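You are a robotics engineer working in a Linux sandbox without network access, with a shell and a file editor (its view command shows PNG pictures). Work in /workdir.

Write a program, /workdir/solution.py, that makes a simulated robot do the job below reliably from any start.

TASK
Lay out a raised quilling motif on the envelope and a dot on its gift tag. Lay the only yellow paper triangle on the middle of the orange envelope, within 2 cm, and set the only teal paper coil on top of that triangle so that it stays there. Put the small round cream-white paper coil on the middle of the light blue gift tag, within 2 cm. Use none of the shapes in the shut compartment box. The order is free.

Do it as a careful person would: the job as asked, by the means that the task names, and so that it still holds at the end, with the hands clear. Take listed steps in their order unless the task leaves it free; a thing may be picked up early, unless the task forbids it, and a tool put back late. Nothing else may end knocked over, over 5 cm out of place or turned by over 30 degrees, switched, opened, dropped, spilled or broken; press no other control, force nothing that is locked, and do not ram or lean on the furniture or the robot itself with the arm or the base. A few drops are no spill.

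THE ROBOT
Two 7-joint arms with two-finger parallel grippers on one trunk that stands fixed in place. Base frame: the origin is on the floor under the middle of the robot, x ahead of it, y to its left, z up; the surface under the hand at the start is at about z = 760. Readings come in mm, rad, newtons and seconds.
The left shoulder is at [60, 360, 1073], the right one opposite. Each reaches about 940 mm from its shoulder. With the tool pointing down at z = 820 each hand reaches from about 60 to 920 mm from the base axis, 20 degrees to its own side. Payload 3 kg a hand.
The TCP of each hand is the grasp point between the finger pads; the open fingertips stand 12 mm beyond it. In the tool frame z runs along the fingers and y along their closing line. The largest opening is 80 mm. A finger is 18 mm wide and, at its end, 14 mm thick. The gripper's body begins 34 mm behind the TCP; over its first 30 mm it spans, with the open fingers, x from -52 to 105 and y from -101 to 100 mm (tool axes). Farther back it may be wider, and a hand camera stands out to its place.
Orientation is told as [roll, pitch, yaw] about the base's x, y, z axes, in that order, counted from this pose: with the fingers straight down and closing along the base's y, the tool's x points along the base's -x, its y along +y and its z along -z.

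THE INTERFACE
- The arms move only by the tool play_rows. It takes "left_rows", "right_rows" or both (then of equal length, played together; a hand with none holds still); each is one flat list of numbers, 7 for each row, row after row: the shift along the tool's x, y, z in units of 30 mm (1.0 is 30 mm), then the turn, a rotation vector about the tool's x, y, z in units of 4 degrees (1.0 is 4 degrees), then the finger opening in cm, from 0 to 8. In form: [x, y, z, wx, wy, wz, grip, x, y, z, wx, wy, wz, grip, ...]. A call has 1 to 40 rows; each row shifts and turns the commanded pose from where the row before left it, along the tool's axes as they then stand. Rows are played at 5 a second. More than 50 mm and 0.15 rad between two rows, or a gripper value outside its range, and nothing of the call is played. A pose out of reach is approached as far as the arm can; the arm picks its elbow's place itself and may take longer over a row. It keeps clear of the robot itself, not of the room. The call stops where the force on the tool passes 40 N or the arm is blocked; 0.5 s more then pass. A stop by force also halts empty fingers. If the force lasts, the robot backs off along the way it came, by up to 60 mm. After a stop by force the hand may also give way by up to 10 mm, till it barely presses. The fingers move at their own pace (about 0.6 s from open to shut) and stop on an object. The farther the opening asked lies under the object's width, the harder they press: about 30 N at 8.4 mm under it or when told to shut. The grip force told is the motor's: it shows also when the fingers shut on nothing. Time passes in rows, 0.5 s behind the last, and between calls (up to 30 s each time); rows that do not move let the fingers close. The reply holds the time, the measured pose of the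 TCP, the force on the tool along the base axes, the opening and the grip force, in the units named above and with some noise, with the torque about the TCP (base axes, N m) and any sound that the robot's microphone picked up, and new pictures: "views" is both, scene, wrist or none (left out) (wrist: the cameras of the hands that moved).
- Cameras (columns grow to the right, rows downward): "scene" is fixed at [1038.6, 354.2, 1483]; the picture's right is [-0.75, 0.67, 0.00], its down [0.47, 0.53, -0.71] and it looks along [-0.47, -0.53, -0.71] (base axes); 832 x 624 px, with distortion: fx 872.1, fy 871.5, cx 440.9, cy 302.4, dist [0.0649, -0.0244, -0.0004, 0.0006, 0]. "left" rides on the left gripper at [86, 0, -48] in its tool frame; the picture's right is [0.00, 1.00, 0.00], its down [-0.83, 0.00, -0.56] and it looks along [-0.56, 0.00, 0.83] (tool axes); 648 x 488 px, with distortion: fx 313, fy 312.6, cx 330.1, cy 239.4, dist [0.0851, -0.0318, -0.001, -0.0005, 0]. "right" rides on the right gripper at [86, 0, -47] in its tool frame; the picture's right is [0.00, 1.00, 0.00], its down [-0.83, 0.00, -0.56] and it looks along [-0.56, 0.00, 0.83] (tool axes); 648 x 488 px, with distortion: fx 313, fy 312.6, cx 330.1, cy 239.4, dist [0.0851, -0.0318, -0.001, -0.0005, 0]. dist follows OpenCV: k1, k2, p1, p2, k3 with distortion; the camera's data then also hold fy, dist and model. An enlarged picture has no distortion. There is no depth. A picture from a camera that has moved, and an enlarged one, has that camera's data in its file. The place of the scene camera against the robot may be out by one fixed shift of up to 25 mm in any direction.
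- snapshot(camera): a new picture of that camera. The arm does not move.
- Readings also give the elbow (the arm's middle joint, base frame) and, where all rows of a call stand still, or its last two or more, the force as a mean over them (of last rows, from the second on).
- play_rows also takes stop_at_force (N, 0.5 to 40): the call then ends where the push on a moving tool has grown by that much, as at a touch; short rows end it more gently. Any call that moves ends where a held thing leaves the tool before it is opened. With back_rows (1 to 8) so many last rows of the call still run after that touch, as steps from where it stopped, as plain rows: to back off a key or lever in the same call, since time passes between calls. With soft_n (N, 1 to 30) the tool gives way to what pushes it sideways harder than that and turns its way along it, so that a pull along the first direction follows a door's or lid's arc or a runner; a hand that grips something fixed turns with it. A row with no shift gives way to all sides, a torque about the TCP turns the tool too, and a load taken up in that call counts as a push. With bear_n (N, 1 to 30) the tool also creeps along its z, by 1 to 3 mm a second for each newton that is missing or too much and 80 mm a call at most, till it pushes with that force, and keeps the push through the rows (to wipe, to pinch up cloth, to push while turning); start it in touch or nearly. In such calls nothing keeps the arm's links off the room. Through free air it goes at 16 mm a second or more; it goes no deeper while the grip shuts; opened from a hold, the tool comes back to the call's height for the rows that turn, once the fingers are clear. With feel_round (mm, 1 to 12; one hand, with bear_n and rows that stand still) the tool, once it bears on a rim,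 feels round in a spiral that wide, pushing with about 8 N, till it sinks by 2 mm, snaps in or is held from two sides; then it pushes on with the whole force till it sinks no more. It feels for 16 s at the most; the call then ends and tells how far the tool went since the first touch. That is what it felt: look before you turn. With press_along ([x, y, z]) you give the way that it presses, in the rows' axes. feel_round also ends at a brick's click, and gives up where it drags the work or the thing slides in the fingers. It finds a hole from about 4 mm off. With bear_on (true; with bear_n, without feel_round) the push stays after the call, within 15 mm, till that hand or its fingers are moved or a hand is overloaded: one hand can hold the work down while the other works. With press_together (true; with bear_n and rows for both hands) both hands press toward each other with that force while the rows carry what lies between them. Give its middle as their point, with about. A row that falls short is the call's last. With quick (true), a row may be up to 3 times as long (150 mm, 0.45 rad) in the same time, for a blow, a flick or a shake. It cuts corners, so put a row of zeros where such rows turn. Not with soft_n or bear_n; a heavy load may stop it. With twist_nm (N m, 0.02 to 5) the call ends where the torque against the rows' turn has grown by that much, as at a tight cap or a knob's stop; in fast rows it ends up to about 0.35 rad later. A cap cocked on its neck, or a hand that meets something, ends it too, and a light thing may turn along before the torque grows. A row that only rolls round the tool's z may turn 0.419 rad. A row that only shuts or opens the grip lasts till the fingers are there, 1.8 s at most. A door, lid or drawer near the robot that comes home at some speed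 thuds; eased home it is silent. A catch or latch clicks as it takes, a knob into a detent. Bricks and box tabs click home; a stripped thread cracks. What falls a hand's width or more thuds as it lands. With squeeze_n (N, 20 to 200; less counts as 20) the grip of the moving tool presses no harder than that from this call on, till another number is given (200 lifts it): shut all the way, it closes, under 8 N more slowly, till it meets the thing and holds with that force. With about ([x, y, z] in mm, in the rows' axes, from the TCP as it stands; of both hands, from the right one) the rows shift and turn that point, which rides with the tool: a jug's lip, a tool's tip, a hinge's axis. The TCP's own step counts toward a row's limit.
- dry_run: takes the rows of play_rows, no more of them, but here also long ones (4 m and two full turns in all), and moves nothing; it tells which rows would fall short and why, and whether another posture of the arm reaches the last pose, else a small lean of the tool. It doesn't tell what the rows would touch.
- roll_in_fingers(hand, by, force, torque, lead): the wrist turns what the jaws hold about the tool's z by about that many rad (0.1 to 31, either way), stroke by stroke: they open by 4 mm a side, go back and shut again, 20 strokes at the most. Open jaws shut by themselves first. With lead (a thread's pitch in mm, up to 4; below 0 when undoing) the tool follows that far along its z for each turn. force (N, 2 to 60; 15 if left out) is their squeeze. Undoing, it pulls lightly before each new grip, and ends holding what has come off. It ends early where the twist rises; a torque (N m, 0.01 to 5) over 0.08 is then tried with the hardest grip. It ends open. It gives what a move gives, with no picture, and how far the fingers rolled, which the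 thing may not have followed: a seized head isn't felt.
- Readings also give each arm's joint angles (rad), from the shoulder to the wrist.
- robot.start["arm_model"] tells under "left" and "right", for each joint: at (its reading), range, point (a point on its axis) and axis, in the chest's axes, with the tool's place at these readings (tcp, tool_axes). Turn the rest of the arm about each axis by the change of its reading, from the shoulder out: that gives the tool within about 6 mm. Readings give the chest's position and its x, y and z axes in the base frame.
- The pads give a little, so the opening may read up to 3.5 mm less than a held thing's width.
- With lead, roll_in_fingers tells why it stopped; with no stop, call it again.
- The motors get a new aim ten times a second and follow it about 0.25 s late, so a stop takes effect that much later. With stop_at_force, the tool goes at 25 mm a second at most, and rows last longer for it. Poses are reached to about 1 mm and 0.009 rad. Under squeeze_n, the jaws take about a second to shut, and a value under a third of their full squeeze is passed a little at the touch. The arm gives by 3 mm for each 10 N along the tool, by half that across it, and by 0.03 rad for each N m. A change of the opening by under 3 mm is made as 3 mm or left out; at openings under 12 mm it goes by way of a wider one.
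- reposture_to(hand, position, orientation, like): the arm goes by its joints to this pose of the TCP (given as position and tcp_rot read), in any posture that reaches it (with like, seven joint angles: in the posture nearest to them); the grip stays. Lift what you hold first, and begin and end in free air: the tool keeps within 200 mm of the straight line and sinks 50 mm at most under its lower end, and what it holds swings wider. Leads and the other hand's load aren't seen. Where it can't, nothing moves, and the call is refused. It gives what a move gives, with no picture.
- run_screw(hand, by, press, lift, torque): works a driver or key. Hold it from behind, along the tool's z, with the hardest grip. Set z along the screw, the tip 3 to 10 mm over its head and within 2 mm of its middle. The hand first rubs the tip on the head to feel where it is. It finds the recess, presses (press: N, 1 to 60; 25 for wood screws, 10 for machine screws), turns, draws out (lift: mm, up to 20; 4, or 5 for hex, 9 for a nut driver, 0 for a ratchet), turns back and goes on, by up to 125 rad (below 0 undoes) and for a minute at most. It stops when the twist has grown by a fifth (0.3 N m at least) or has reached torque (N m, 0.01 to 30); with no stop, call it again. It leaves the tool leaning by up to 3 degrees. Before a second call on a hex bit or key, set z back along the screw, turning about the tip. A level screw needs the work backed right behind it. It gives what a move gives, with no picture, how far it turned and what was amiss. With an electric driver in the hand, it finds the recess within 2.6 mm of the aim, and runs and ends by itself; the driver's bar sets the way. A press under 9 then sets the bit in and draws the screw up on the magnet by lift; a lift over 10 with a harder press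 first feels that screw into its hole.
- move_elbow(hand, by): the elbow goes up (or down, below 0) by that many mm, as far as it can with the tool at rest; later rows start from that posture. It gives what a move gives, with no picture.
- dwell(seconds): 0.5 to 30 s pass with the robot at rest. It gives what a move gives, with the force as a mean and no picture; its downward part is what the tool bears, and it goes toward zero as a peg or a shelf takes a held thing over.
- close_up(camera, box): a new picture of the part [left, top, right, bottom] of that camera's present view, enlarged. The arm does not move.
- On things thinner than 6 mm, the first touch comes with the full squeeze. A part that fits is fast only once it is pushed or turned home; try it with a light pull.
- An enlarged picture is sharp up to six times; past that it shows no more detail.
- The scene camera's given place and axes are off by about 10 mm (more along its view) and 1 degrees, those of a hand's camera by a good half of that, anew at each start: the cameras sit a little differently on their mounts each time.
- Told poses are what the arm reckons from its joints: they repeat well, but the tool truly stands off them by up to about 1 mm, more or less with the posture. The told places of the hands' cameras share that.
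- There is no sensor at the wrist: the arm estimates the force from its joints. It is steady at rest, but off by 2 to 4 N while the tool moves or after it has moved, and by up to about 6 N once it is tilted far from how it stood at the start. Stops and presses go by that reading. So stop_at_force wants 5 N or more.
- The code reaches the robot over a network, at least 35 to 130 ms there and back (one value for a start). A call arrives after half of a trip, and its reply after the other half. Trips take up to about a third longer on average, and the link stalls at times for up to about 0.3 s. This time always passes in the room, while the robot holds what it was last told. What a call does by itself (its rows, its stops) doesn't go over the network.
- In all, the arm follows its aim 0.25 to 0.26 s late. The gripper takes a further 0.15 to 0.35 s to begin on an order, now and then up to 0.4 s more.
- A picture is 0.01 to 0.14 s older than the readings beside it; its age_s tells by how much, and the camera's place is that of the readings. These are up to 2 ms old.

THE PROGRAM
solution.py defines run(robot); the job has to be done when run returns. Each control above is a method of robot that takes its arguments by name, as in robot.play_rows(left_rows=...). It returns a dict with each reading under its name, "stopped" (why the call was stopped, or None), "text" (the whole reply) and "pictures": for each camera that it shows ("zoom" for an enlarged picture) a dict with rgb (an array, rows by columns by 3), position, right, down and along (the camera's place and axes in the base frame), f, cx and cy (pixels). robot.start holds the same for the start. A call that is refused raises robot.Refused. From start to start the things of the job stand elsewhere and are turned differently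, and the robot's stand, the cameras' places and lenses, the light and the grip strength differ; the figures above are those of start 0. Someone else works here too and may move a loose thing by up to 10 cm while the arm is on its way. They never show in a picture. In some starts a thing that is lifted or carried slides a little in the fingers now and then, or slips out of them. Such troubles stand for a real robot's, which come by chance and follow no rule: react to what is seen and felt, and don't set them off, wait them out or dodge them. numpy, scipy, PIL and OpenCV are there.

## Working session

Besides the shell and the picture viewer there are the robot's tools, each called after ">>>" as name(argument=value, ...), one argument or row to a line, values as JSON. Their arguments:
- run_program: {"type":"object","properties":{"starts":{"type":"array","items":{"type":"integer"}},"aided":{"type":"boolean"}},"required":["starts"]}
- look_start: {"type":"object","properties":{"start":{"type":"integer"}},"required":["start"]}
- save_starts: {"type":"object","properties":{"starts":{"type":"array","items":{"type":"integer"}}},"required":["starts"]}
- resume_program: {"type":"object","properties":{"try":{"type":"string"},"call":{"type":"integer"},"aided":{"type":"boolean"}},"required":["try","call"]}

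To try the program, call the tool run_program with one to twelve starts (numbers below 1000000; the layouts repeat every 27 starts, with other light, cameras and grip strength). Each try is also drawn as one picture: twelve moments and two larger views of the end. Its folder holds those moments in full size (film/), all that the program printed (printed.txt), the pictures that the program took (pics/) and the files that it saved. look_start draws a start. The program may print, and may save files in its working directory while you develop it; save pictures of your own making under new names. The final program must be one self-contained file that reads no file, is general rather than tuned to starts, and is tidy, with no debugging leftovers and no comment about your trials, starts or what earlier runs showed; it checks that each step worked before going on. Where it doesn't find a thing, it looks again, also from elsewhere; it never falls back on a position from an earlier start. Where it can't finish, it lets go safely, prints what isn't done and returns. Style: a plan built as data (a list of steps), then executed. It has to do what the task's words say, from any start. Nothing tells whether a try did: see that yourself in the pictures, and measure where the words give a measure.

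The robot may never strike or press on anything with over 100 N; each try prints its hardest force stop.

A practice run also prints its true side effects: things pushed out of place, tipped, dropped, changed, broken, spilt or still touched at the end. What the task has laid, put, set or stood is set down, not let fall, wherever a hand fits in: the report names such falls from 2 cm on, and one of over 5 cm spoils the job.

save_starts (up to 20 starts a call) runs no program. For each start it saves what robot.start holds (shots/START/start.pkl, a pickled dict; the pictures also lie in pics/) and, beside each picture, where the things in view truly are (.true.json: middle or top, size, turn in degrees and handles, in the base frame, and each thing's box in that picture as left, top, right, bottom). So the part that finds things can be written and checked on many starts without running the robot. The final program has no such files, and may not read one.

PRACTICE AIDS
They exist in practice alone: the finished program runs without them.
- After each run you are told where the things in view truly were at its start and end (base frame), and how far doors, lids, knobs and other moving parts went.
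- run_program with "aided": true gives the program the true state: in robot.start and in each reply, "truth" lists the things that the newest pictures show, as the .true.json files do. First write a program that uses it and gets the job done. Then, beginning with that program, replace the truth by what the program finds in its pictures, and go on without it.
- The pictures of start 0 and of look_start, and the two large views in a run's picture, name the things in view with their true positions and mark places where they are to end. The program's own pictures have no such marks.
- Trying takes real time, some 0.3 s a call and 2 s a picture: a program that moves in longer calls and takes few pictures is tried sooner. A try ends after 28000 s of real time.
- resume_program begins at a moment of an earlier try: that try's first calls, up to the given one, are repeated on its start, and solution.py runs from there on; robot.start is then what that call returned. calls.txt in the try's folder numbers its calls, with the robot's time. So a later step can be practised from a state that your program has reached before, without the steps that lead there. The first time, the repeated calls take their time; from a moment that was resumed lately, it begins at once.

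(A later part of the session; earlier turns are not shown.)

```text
truly, at the start (base frame, mm): quilled triangle middle [507.0, 171.0, 762.0], turned 145.0 degrees; gift envelope middle [700.0, 0.0, 760.0], turned -91.0 degrees; quilled coil middle [580.0, 192.0, 762.0], turned -59.0 degrees; quilled coil middle [495.0, -119.0, 762.0], turned 112.0 degrees; gift tag middle [684.0, -214.0, 760.0], turned -41.0 degrees; craft glue tip cap middle [670.0, -300.0, 767.0], turned -90.0 degrees; quilled triangle middle [671.0, 143.0, 762.0], turned -90.0 degrees; gift tag middle [740.0, -400.0, 760.0], turned -82.0 degrees; orange envelope end middle [701.0, 74.0, 760.0], turned to 0.1 degrees (shut 0.0, open 70.0); tweezer leg middle [664.0, 394.0, 765.0], turned to -0.0 degrees (shut 0.0, open 6.0); craft glue bottle middle [628.0, -65.0, 772.0], turned -20.0 degrees; craft tweezers middle [670.0, 394.0, 765.0], turned -78.0 degrees; orange envelope flap middle [699.0, -84.0, 760.0], turned to -0.0 degrees (shut 0.0, open 178.0); craft glue nozzle middle [643.0, -22.0, 772.0], turned -20.0 degrees; orange envelope end middle [699.0, -74.0, 761.0], turned to -0.6 degrees (shut 0.0, open 70.0); green envelope end middle [646.0, -579.0, 760.0], turned to 0.1 degrees (shut 0.0, open 70.0)
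truly, at the end (base frame, mm): quilled triangle middle [699.0, -1.0, 764.0], turned 156.0 degrees; gift envelope middle [700.0, 0.0, 760.0], turned -91.0 degrees; quilled coil middle [700.0, -1.0, 769.0], turned -60.0 degrees; quilled coil middle [684.0, -215.0, 763.0], turned 112.0 degrees; gift tag middle [684.0, -214.0, 760.0], turned -41.0 degrees; tweezer leg middle [664.0, 394.0, 765.0], turned to -0.0 degrees (shut 0.0, open 6.0); craft tweezers middle [670.0, 394.0, 765.0], turned -78.0 degrees; green envelope end middle [646.0, -579.0, 760.0], turned to 0.1 degrees (shut 0.0, open 70.0); craft glue tip cap middle [670.0, -300.0, 767.0], turned -90.0 degrees; gift tag middle [740.0, -400.0, 760.0], turned -82.0 degrees; gift envelope middle [720.0, -575.0, 760.0], turned 3.0 degrees; quilled triangle middle [802.0, 456.0, 766.0], turned -90.0 degrees; compartment box lid middle [818.0, 445.0, 783.0], turned to -0.0 degrees (shut 0.0, open 115.0); green envelope end middle [794.0, -571.0, 761.0], turned to -0.6 degrees (shut 0.0, open 70.0); compartment box middle [822.0, 445.0, 772.0], turned -90.0 degrees; quilled triangle middle [671.0, 143.0, 762.0], turned -90.0 degrees
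truly, parts that move: orange envelope end turns from 0 (shut) to 70 (open) degrees: 0.1 at the start, 0 to 0.1 on the way, 0.1 at the end; tweezer leg turns from 0 (shut) to 6 (open) degrees: -0 at the start, -0 to -0 on the way, -0 at the end; orange envelope flap turns from 0 (shut) to 178 (open) degrees: -0 at the start, -0 to -0 on the way, -0 at the end; orange envelope end turns from 0 (shut) to 70 (open) degrees: -0.6 at the start, -0.6 to -0.6 on the way, -0.6 at the end; green envelope end turns from 0 (shut) to 70 (open) degrees: 0.1 at the start, 0.1 to 0.1 on the way, 0.1 at the end; orange envelope end turns from 0 (shut) to 70 (open) degrees: 0.1 at the start, -0.6 to 0.1 on the way, -0.6 at the end; green envelope end turns from 0 (shut) to 70 (open) degrees: 0.1 at the start, 0.1 to 0.1 on the way, 0.1 at the end; green envelope end turns from 0 (shut) to 70 (open) degrees: -0.6 at the start, -0.6 to -0.6 on the way, -0.6 at the end
Done: the motif is on the envelope and the dot is on the tag.

start 218: the program ran to its end; ended at 259 s after 145 calls; force stops 0; side effects: none; picture: runs/036_start218/film.png
truly, at the start (base frame, mm): quilled triangle middle [505.0, 98.0, 762.0], turned 17.0 degrees; gift envelope middle [700.0, 0.0, 760.0], turned -91.0 degrees; quilled coil middle [543.0, 94.0, 762.0], turned -75.0 degrees; quilled coil middle [436.0, -167.0, 762.0], turned -159.0 degrees; gift tag middle [594.0, -383.0, 760.0], turned -98.0 degrees; quilled triangle middle [671.0, 143.0, 762.0], turned -90.0 degrees; orange envelope end middle [701.0, 74.0, 760.0], turned to 0.1 degrees (shut 0.0, open 70.0); craft glue nozzle middle [643.0, -22.0, 772.0], turned -20.0 degrees; craft glue bottle middle [628.0, -65.0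, 772.0], turned -20.0 degrees; craft glue tip cap middle [670.0, -300.0, 767.0], turned -90.0 degrees; quilled triangle middle [753.0, 16.0, 762.0], turned -90.0 degrees; quilled triangle middle [773.0, 46.0, 762.0], turned -90.0 degrees; orange envelope end middle [699.0, -74.0, 761.0], turned to -0.6 degrees (shut 0.0, open 70.0); quilled triangle middle [794.0, 28.0, 762.0], turned -90.0 degrees; orange envelope flap middle [699.0, -84.0, 760.0], turned to -0.0 degrees (shut 0.0, open 178.0); quilled triangle middle [803.0, 5.0, 762.0], turned -90.0 degrees
truly, at the end (base frame, mm): quilled triangle middle [702.0, -2.0, 764.0], turned -22.0 degrees; gift envelope middle [700.0, 0.0, 760.0], turned -91.0 degrees; quilled coil middle [700.0, -2.0, 769.0], turned -75.0 degrees; quilled coil middle [593.0, -384.0, 763.0], turned -159.0 degrees; gift tag middle [594.0, -383.0, 760.0], turned -98.0 degrees; tweezer leg middle [664.0, 394.0, 765.0], turned to -0.0 degrees (shut 0.0, open 6.0); craft tweezers middle [670.0, 394.0, 765.0], turned -78.0 degrees; green envelope end middle [646.0, -579.0, 760.0], turned to 0.1 degrees (shut 0.0, open 70.0); craft glue tip cap middle [670.0, -300.0, 767.0], turned -90.0 degrees; felt pen middle [676.0, 613.0, 765.0], turned -16.0 degrees; gift tag middle [740.0, -400.0, 760.0], turned -82.0 degrees; gift envelope middle [720.0, -575.0, 760.0], turned 3.0 degrees; quilled triangle middle [775.0, 431.0, 766.0], turned -90.0 degrees; quilled triangle middle [775.0, 394.0, 766.0], turned -90.0 degrees; quilled triangle middle [773.0, 367.0, 766.0], turned -90.0 degrees; compartment box lid middle [818.0, 445.0, 783.0], turned to -0.0 degrees (shut 0.0, open 115.0)
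truly, parts that move: orange envelope end turns from 0 (shut) to 70 (open) degrees: 0.1 at the start, 0 to 0.1 on the way, 0.1 at the end; orange envelope end turns from 0 (shut) to 70 (open) degrees: -0.6 at the start, -1.1 to -0.5 on the way, -0.6 at the end; orange envelope flap turns from 0 (shut) to 178 (open) degrees: -0 at the start, -0 to -0 on the way, -0 at the end; tweezer leg turns from 0 (shut) to 6 (open) degrees: -0 at the start, -0 to -0 on the way, -0 at the end; green envelope end turns from 0 (shut) to 70 (open) degrees: 0.1 at the start, 0.1 to 0.1 on the way, 0.1 at the end; orange envelope end turns from 0 (shut) to 70 (open) degrees: 0.1 at the start, -0.6 to 0.1 on the way, -0.6 at the end; green envelope end turns from 0 (shut) to 70 (open) degrees: -0.6 at the start, -0.6 to -0.6 on the way, -0.6 at the end; green envelope end turns from 0 (shut) to 70 (open) degrees: 0.1 at the start, 0.1 to 0.1 on the way, 0.1 at the end
Done: the motif is on the envelope and the dot is on the tag.

start 219: the program ran to its end; ended at 264 s after 148 calls; force stops 0; side effects: none; picture: runs/036_start219/film.png
truly, at the start (base frame, mm): quilled triangle middle [611.0, 122.0, 762.0], turned 139.0 degrees; gift envelope middle [750.0, 0.0, 760.0], turned -91.0 degrees; quilled coil middle [607.0, 249.0, 762.0], turned -128.0 degrees; quilled coil middle [542.0, -99.0, 762.0], turned -57.0 degrees; gift tag middle [708.0, -179.0, 760.0], turned -146.0 degrees; craft glue tip cap middle [720.0, -300.0, 767.0], turned -90.0 degrees; craft glue bottle middle [678.0, -65.0, 772.0], turned -20.0 degrees; quilled triangle middle [721.0, 143.0, 762.0], turned -90.0 degrees; tweezer leg middle [714.0, 394.0, 765.0], turned to -0.0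 degrees (shut 0.0, open 6.0); craft tweezers middle [720.0, 394.0, 765.0], turned -78.0 degrees; craft glue nozzle middle [693.0, -22.0, 772.0], turned -20.0 degrees; orange envelope flap middle [749.0, -84.0, 760.0], turned to -0.0 degrees (shut 0.0, open 178.0); orange envelope end middle [749.0, -74.0, 761.0], turned to -0.6 degrees (shut 0.0, open 70.0); orange envelope end middle [751.0, 74.0, 760.0], turned to 0.1 degrees (shut 0.0, open 70.0); quilled triangle middle [823.0, 367.0, 766.0], turned -90.0 degrees; gift tag middle [790.0, -400.0, 760.0], turned -82.0 degrees
truly, at the end (base frame, mm): quilled triangle middle [748.0, 1.0, 764.0], turned 156.0 degrees; gift envelope middle [750.0, 0.0, 760.0], turned -91.0 degrees; quilled coil middle [749.0, 0.0, 769.0], turned -128.0 degrees; quilled coil middle [708.0, -179.0, 763.0], turned -66.0 degrees; gift tag middle [708.0, -179.0, 760.0], turned -146.0 degrees; tweezer leg middle [714.0, 394.0, 765.0], turned to -0.0 degrees (shut 0.0, open 6.0); craft tweezers middle [720.0, 394.0, 765.0], turned -78.0 degrees; green envelope end middle [696.0, -579.0, 760.0], turned to 0.1 degrees (shut 0.0, open 70.0); craft glue tip cap middle [720.0, -300.0, 767.0], turned -90.0 degrees; gift envelope middle [770.0, -575.0, 760.0], turned 3.0 degrees; gift tag middle [790.0, -400.0, 760.0], turned -82.0 degrees
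truly, parts that move: tweezer leg turns from 0 (shut) to 6 (open) degrees: -0 at the start, -0 to -0 on the way, -0 at the end; orange envelope flap turns from 0 (shut) to 178 (open) degrees: -0 at the start, -0 to -0 on the way, -0 at the end; orange envelope end turns from 0 (shut) to 70 (open) degrees: -0.6 at the start, -1.1 to -0.5 on the way, -0.6 at the end; orange envelope end turns from 0 (shut) to 70 (open) degrees: 0.1 at the start, 0 to 0.1 on the way, 0.1 at the end; orange envelope end turns from 0 (shut) to 70 (open) degrees: 0.1 at the start, -0.6 to 0.1 on the way, -0.6 at the end; green envelope end turns from 0 (shut) to 70 (open) degrees: 0.1 at the start, 0.1 to 0.1 on the way, 0.1 at the end; compartment box lid turns from 0 (shut) to 115 (open) degrees: -0 at the start, -0 to -0 on the way, -0 at the end
Done: the motif is on the envelope and the dot is on the tag.

start 220: the program ran to its end; ended at 320 s after 176 calls; force stops 0; side effects: none; picture: runs/036_start220/film.png
truly, at the start (base frame, mm): quilled triangle middle [468.0, 66.0, 762.0], turned -90.0 degrees; gift envelope middle [650.0, 0.0, 760.0], turned -91.0 degrees; quilled coil middle [524.0, 25.0, 762.0], turned -76.0 degrees; quilled coil middle [333.0, -215.0, 762.0], turned -172.0 degrees; gift tag middle [565.0, -302.0, 760.0], turned -93.0 degrees; quilled triangle middle [621.0, 143.0, 762.0], turned -90.0 degrees; orange envelope end middle [651.0, 74.0, 760.0], turned to 0.1 degrees (shut 0.0, open 70.0); craft glue nozzle middle [593.0, -22.0, 772.0], turned -20.0 degrees; quilled triangle middle [724.0, 45.0, 762.0], turned -90.0 degrees; quilled triangle middle [703.0, 16.0, 762.0], turned -90.0 degrees; quilled triangle middle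 [744.0, 28.0, 762.0], turned -90.0 degrees; craft glue bottle middle [578.0, -65.0, 772.0], turned -20.0 degrees; quilled triangle middle [753.0, 5.0, 762.0], turned -90.0 degrees; orange envelope end middle [649.0, -74.0, 761.0], turned to -0.6 degrees (shut 0.0, open 70.0); quilled triangle middle [743.0, -24.0, 762.0], turned -90.0 degrees; orange envelope flap middle [649.0, -84.0, 760.0], turned to -0.0 degrees (shut 0.0, open 178.0)
truly, at the end (base frame, mm): quilled triangle middle [652.0, -1.0, 764.0], turned -26.0 degrees; gift envelope middle [650.0, 0.0, 760.0], turned -91.0 degrees; quilled coil middle [650.0, -1.0, 769.0], turned -77.0 degrees; quilled coil middle [564.0, -301.0, 763.0], turned -178.0 degrees; gift tag middle [565.0, -302.0, 760.0], turned -93.0 degrees; craft tweezers middle [620.0, 394.0, 765.0], turned -78.0 degrees; tweezer leg middle [614.0, 394.0, 765.0], turned to -0.0 degrees (shut 0.0, open 6.0); green envelope end middle [596.0, -579.0, 760.0], turned to 0.1 degrees (shut 0.0, open 70.0); craft glue tip cap middle [620.0, -300.0, 767.0], turned -90.0 degrees; felt pen middle [626.0, 612.0, 765.0], turned -16.0 degrees; gift tag middle [690.0, -400.0, 760.0], turned -82.0 degrees; gift envelope middle [670.0, -575.0, 760.0], turned 3.0 degrees; pen cap middle [678.0, 597.0, 765.0], turned -16.0 degrees; quilled triangle middle [752.0, 456.0, 766.0], turned -90.0 degrees; quilled triangle middle [753.0, 434.0, 766.0], turned -90.0 degrees; compartment box lid middle [768.0, 445.0, 783.0], turned to -0.0 degrees (shut 0.0, open 115.0)
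truly, parts that move: orange envelope end turns from 0 (shut) to 70 (open) degrees: 0.1 at the start, 0 to 0.1 on the way, 0.1 at the end; orange envelope end turns from 0 (shut) to 70 (open) degrees: -0.6 at the start, -1.1 to -0.5 on the way, -0.6 at the end; orange envelope flap turns from 0 (shut) to 178 (open) degrees: -0 at the start, -0 to -0 on the way, -0 at the end; green envelope end turns from 0 (shut) to 70 (open) degrees: 0.1 at the start, 0.1 to 0.1 on the way, 0.1 at the end; tweezer leg turns from 0 (shut) to 6 (open) degrees: -0 at the start, -0 to -0 on the way, -0 at the end; orange envelope end turns from 0 (shut) to 70 (open) degrees: 0.1 at the start, -0.6 to 0.1 on the way, -0.6 at the end; green envelope end turns from 0 (shut) to 70 (open) degrees: -0.6 at the start, -0.6 to -0.6 on the way, -0.6 at the end; green envelope end turns from 0 (shut) to 70 (open) degrees: 0.1 at the start, 0.1 to 0.1 on the way, 0.1 at the end
Setback: the teal coil slipped out of the fingers.
Done: the motif is on the envelope and the dot is on the tag.

start 221: the program ran to its end; ended at 337 s after 194 calls; force stops 0; side effects: none; picture: runs/036_start221/film.png
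truly, at the start (base frame, mm): quilled triangle middle [384.0, 43.0, 762.0], turned -19.0 degrees; gift envelope middle [650.0, -50.0, 760.0], turned -91.0 degrees; quilled coil middle [487.0, -31.0, 762.0], turned 50.0 degrees; quilled coil middle [425.0, -171.0, 762.0], turned 102.0 degrees; gift tag middle [737.0, -293.0, 760.0], turned 45.0 degrees; quilled triangle middle [621.0, 93.0, 762.0], turned -90.0 degrees; orange envelope end middle [651.0, 24.0, 760.0], turned to 0.1 degrees (shut 0.0, open 70.0); quilled triangle middle [723.0, -5.0, 762.0], turned -90.0 degrees; craft glue tip cap middle [620.0, -350.0, 767.0], turned -90.0 degrees; quilled triangle middle [703.0, -34.0, 762.0], turned -90.0 degrees; quilled triangle middle [744.0, -22.0, 762.0], turned -90.0 degrees; quilled triangle middle [753.0, -45.0, 762.0], turned -90.0 degrees; craft glue nozzle middle [593.0, -72.0, 772.0], turned -20.0 degrees; quilled triangle middle [743.0, -74.0, 762.0], turned -90.0 degrees; quilled triangle middle [724.0, 317.0, 766.0], turned -90.0 degrees; quilled triangle middle [748.0, 315.0, 766.0], turned -90.0 degrees
truly, at the end (base frame, mm): quilled triangle middle [652.0, -51.0, 764.0], turned -22.0 degrees; gift envelope middle [650.0, -50.0, 760.0], turned -91.0 degrees; quilled coil middle [650.0, -50.0, 769.0], turned 49.0 degrees; quilled coil middle [737.0, -293.0, 763.0], turned 112.0 degrees; gift tag middle [737.0, -293.0, 760.0], turned 45.0 degrees; craft tweezers middle [620.0, 344.0, 765.0], turned -78.0 degrees; craft glue tip cap middle [620.0, -350.0, 767.0], turned -90.0 degrees; tweezer leg middle [614.0, 344.0, 765.0], turned to -0.0 degrees (shut 0.0, open 6.0); green envelope end middle [596.0, -629.0, 760.0], turned to 0.1 degrees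 (shut 0.0, open 70.0); gift tag middle [690.0, -450.0, 760.0], turned -82.0 degrees; gift envelope middle [670.0, -625.0, 760.0], turned 3.0 degrees; green envelope end middle [744.0, -621.0, 761.0], turned to -0.6 degrees (shut 0.0, open 70.0); craft glue bottle middle [578.0, -115.0, 772.0], turned -20.0 degrees; orange envelope flap middle [649.0, -134.0, 760.0], turned to -0.0 degrees (shut 0.0, open 178.0)
truly, parts that move: orange envelope end turns from 0 (shut) to 70 (open) degrees: 0.1 at the start, -0.6 to 0.1 on the way, -0.6 at the end; green envelope end turns from 0 (shut) to 70 (open) degrees: 0.1 at the start, 0.1 to 0.1 on the way, 0.1 at the end; tweezer leg turns from 0 (shut) to 6 (open) degrees: -0 at the start, -0 to -0 on the way, -0 at the end; green envelope end turns from 0 (shut) to 70 (open) degrees: -0.6 at the start, -0.6 to -0.6 on the way, -0.6 at the end; green envelope end turns from 0 (shut) to 70 (open) degrees: 0.1 at the start, 0.1 to 0.1 on the way, 0.1 at the end; compartment box lid turns from 0 (shut) to 115 (open) degrees: -0 at the start, -0 to -0 on the way, -0 at the end; orange envelope flap turns from 0 (shut) to 178 (open) degrees: -0 at the start, -0 to -0 on the way, -0 at the end; orange envelope end turns from 0 (shut) to 70 (open) degrees: -0.6 at the start, -1.1 to -0.5 on the way, -0.6 at the end
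Setback: the cream coil slipped out of the fingers.
Setback: the yellow triangle slipped out of the fingers.
Done: the motif is on the envelope and the dot is on the tag.
```

```bash
cd /workdir/runs/036_start211 && ls; ls pics | wc -l; cat printed.txt; cut -c1-170 calls.txt | sed -n 60,135p; ls pics | sed -n 1,200p | tr '\n' ' '
```

```text
calls.txt
film
film.png
pics
printed.txt
solution.py
128
Setback: the yellow triangle has been moved since it was laid.
Checked: the yellow triangle lies 67 mm from the middle of the orange envelope.
Done: the motif is on the envelope and the dot is on the tag.
60 112.8 s close_up
61 115.9 s play_rows
62 115.9 s close_up
63 117.6 s play_rows
64 117.7 s close_up
65 120.2 s play_rows
66 120.3 s snapshot
67 123.3 s play_rows
68 123.4 s snapshot
69 126.3 s play_rows
70 126.4 s snapshot
71 130.1 s play_rows
72 133.6 s play_rows
73 133.7 s close_up
74 136.0 s play_rows
75 140.9 s play_rows
76 142.0 s play_rows
77 144.0 s play_rows
78 145.4 s play_rows
79 148.9 s play_rows
80 150.9 s play_rows
81 152.0 s play_rows
82 157.2 s play_rows
83 158.4 s play_rows
84 159.9 s play_rows
85 161.9 s play_rows
86 163.2 s play_rows
87 163.3 s close_up
88 165.2 s play_rows
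89 165.3 s snapshot
90 168.0 s play_rows
91 168.1 s close_up
92 170.9 s play_rows
93 170.9 s close_up
94 172.8 s play_rows
95 172.8 s snapshot
96 175.1 s play_rows
97 175.1 s close_up
98 179.6 s play_rows
99 180.8 s play_rows
100 184.7 s play_rows
101 184.8 s close_up
102 187.0 s play_rows
103 187.0 s snapshot
104 190.6 s play_rows
105 191.8 s play_rows
106 196.1 s play_rows
107 196.2 s close_up
108 198.3 s play_rows
109 198.4 s snapshot
110 200.7 s play_rows
111 200.7 s close_up
112 202.8 s play_rows
113 202.9 s snapshot
114 204.7 s play_rows
115 204.8 s snapshot
116 207.0 s play_rows
117 207.0 s snapshot
118 208.5 s play_rows
119 209.8 s play_rows
120 209.9 s close_up
121 212.2 s play_rows
122 217.3 s play_rows
123 218.5 s play_rows
124 220.5 s play_rows
125 221.8 s play_rows
126 223.4 s play_rows
127 224.9 s play_rows
128 226.1 s play_rows
129 230.3 s play_rows
130 231.5 s play_rows
131 233.2 s play_rows
132 235.2 s play_rows
133 236.5 s play_rows
134 236.6 s close_up
135 238.6 s play_rows
000_left.json 000_left.png 000_right.json 000_right.png 000_scene.json 000_scene.png 004_left.json 004_left.png 006_left.json 006_left.png 010_right.json 010_right.png 013_right.json 013_right.png 016_zoom.json 016_zoom.png 018_zoom.json 018_zoom.png 020_zoom.json 020_zoom.png 023_zoom.json 023_zoom.png 025_zoom.json 025_zoom.png 028_zoom.json 028_zoom.png 030_zoom.json 030_zoom.png 032_right.json 032_right.png 035_right.json 035_right.png 037_right.json 037_right.png 041_zoom.json 041_zoom.png 060_zoom.json 060_zoom.png 062_right.json 062_right.png 066_zoom.json 066_zoom.png 069_zoom.json 069_zoom.png 071_zoom.json 071_zoom.png 074_zoom.json 074_zoom.png 076_zoom.json 076_zoom.png 079_zoom.json 079_zoom.png 081_zoom.json 081_zoom.png 083_left.json 083_left.png 086_left.json 086_left.png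 088_left.json 088_left.png 092_zoom.json 092_zoom.png 109_zoom.json 109_zoom.png 111_left.json 111_left.png 114_zoom.json 114_zoom.png 116_zoom.json 116_zoom.png 118_left.json 118_left.png 120_zoom.json 120_zoom.png 125_zoom.json 125_zoom.png 127_right.json 127_right.png 132_zoom.json 132_zoom.png 134_left.json 134_left.png 136_zoom.json 136_zoom.png 139_left.json 139_left.png 141_left.json 141_left.png 143_left.json 143_left.png 146_zoom.json 146_zoom.png 163_zoom.json 163_zoom.png 165_left.json 165_left.png 167_zoom.json 167_zoom.png 169_zoom.json 169_zoom.png 171_left.json 171_left.png 174_left.json 174_left.png 177_zoom.json 177_zoom.png 187_zoom.json 187_zoom.png 188_zoom.json 188_zoom.png 191_zoom.json 191_zoom.png 197_zoom.json 197_zoom.png 199_zoom.json 199_zoom.png 204_zoom.json 204_zoom.png 206_right.json 206_right.png 210_zoom.json 210_zoom.png 212_left.json 212_left.png 215_zoom.json 215_zoom.png 217_zoom.json 217_zoom.png 
```

View /workdir/runs/036_start211/film.png

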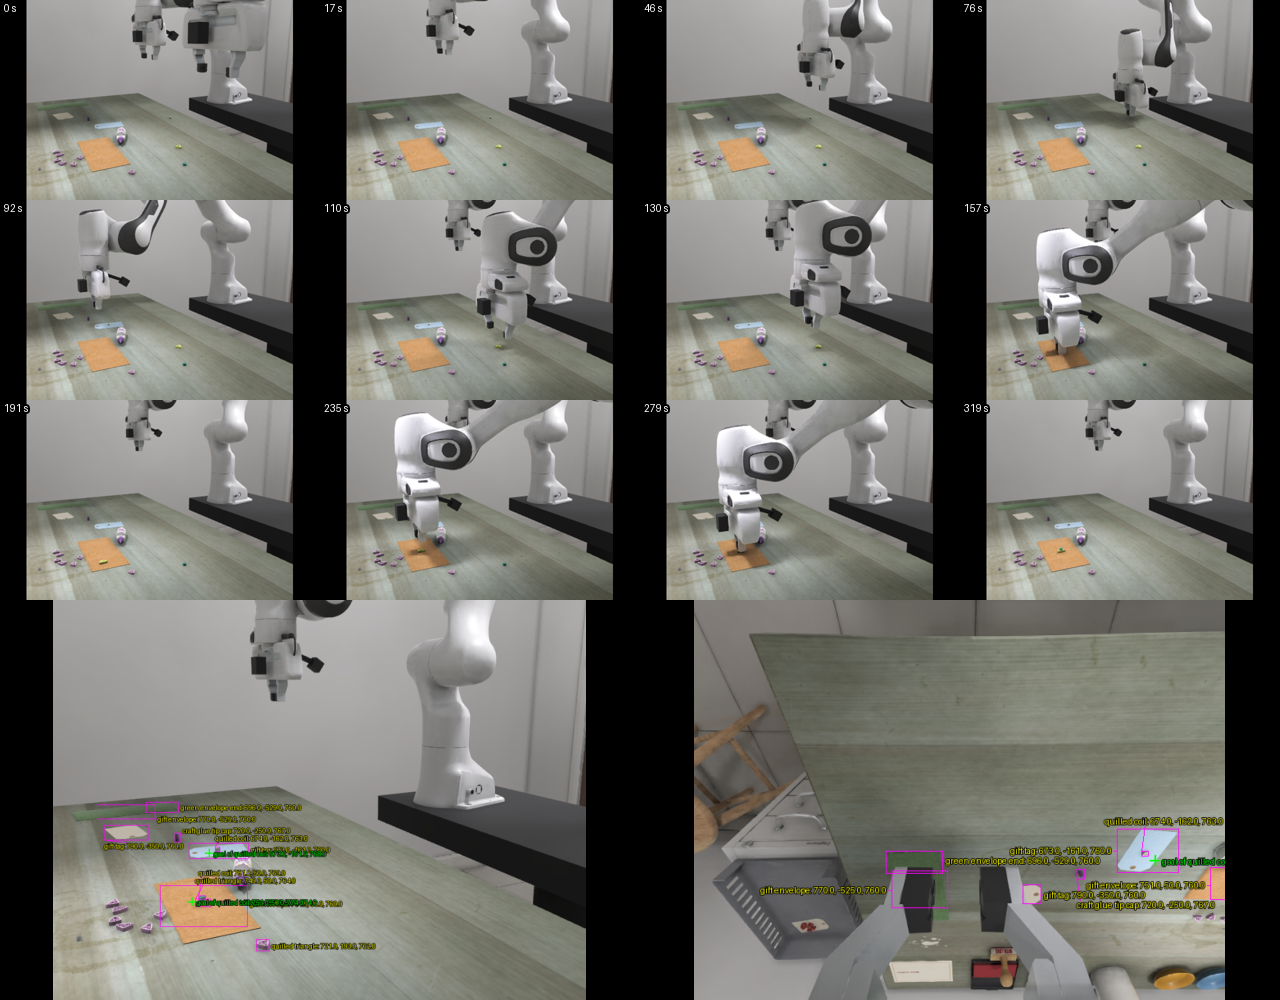

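```bash
cd /workdir/runs/036_start211 && ls film && python3 - <<'EOF'
from PIL import Image
im=Image.open('film.png'); print(im.size)
s=im.size[0]/1280
a=im.crop((int(90*s),int(790*s),int(410*s),int(970*s))).resize((1280,720),Image.LANCZOS)
a.save('/tmp/a.png')
ims=[Image.open(f'pics/{n}.png').convert('RGB').resize((432,325)) for n in ['109_zoom','111_left','114_zoom','116_zoom','118_left','120_zoom']]
o=Image.new('RGB',(1296,650))
for i,m in enumerate(ims): o.paste(m,((i%3)*432,(i//3)*325))
o.save('/tmp/b.png')
EOF
```

```text
00_0s.png
01_17s.png
02_46s.png
03_76s.png
04_92s.png
05_110s.png
06_130s.png
07_157s.png
08_191s.png
09_235s.png
10_279s.png
11_319s.png
(1280, 1000)
```

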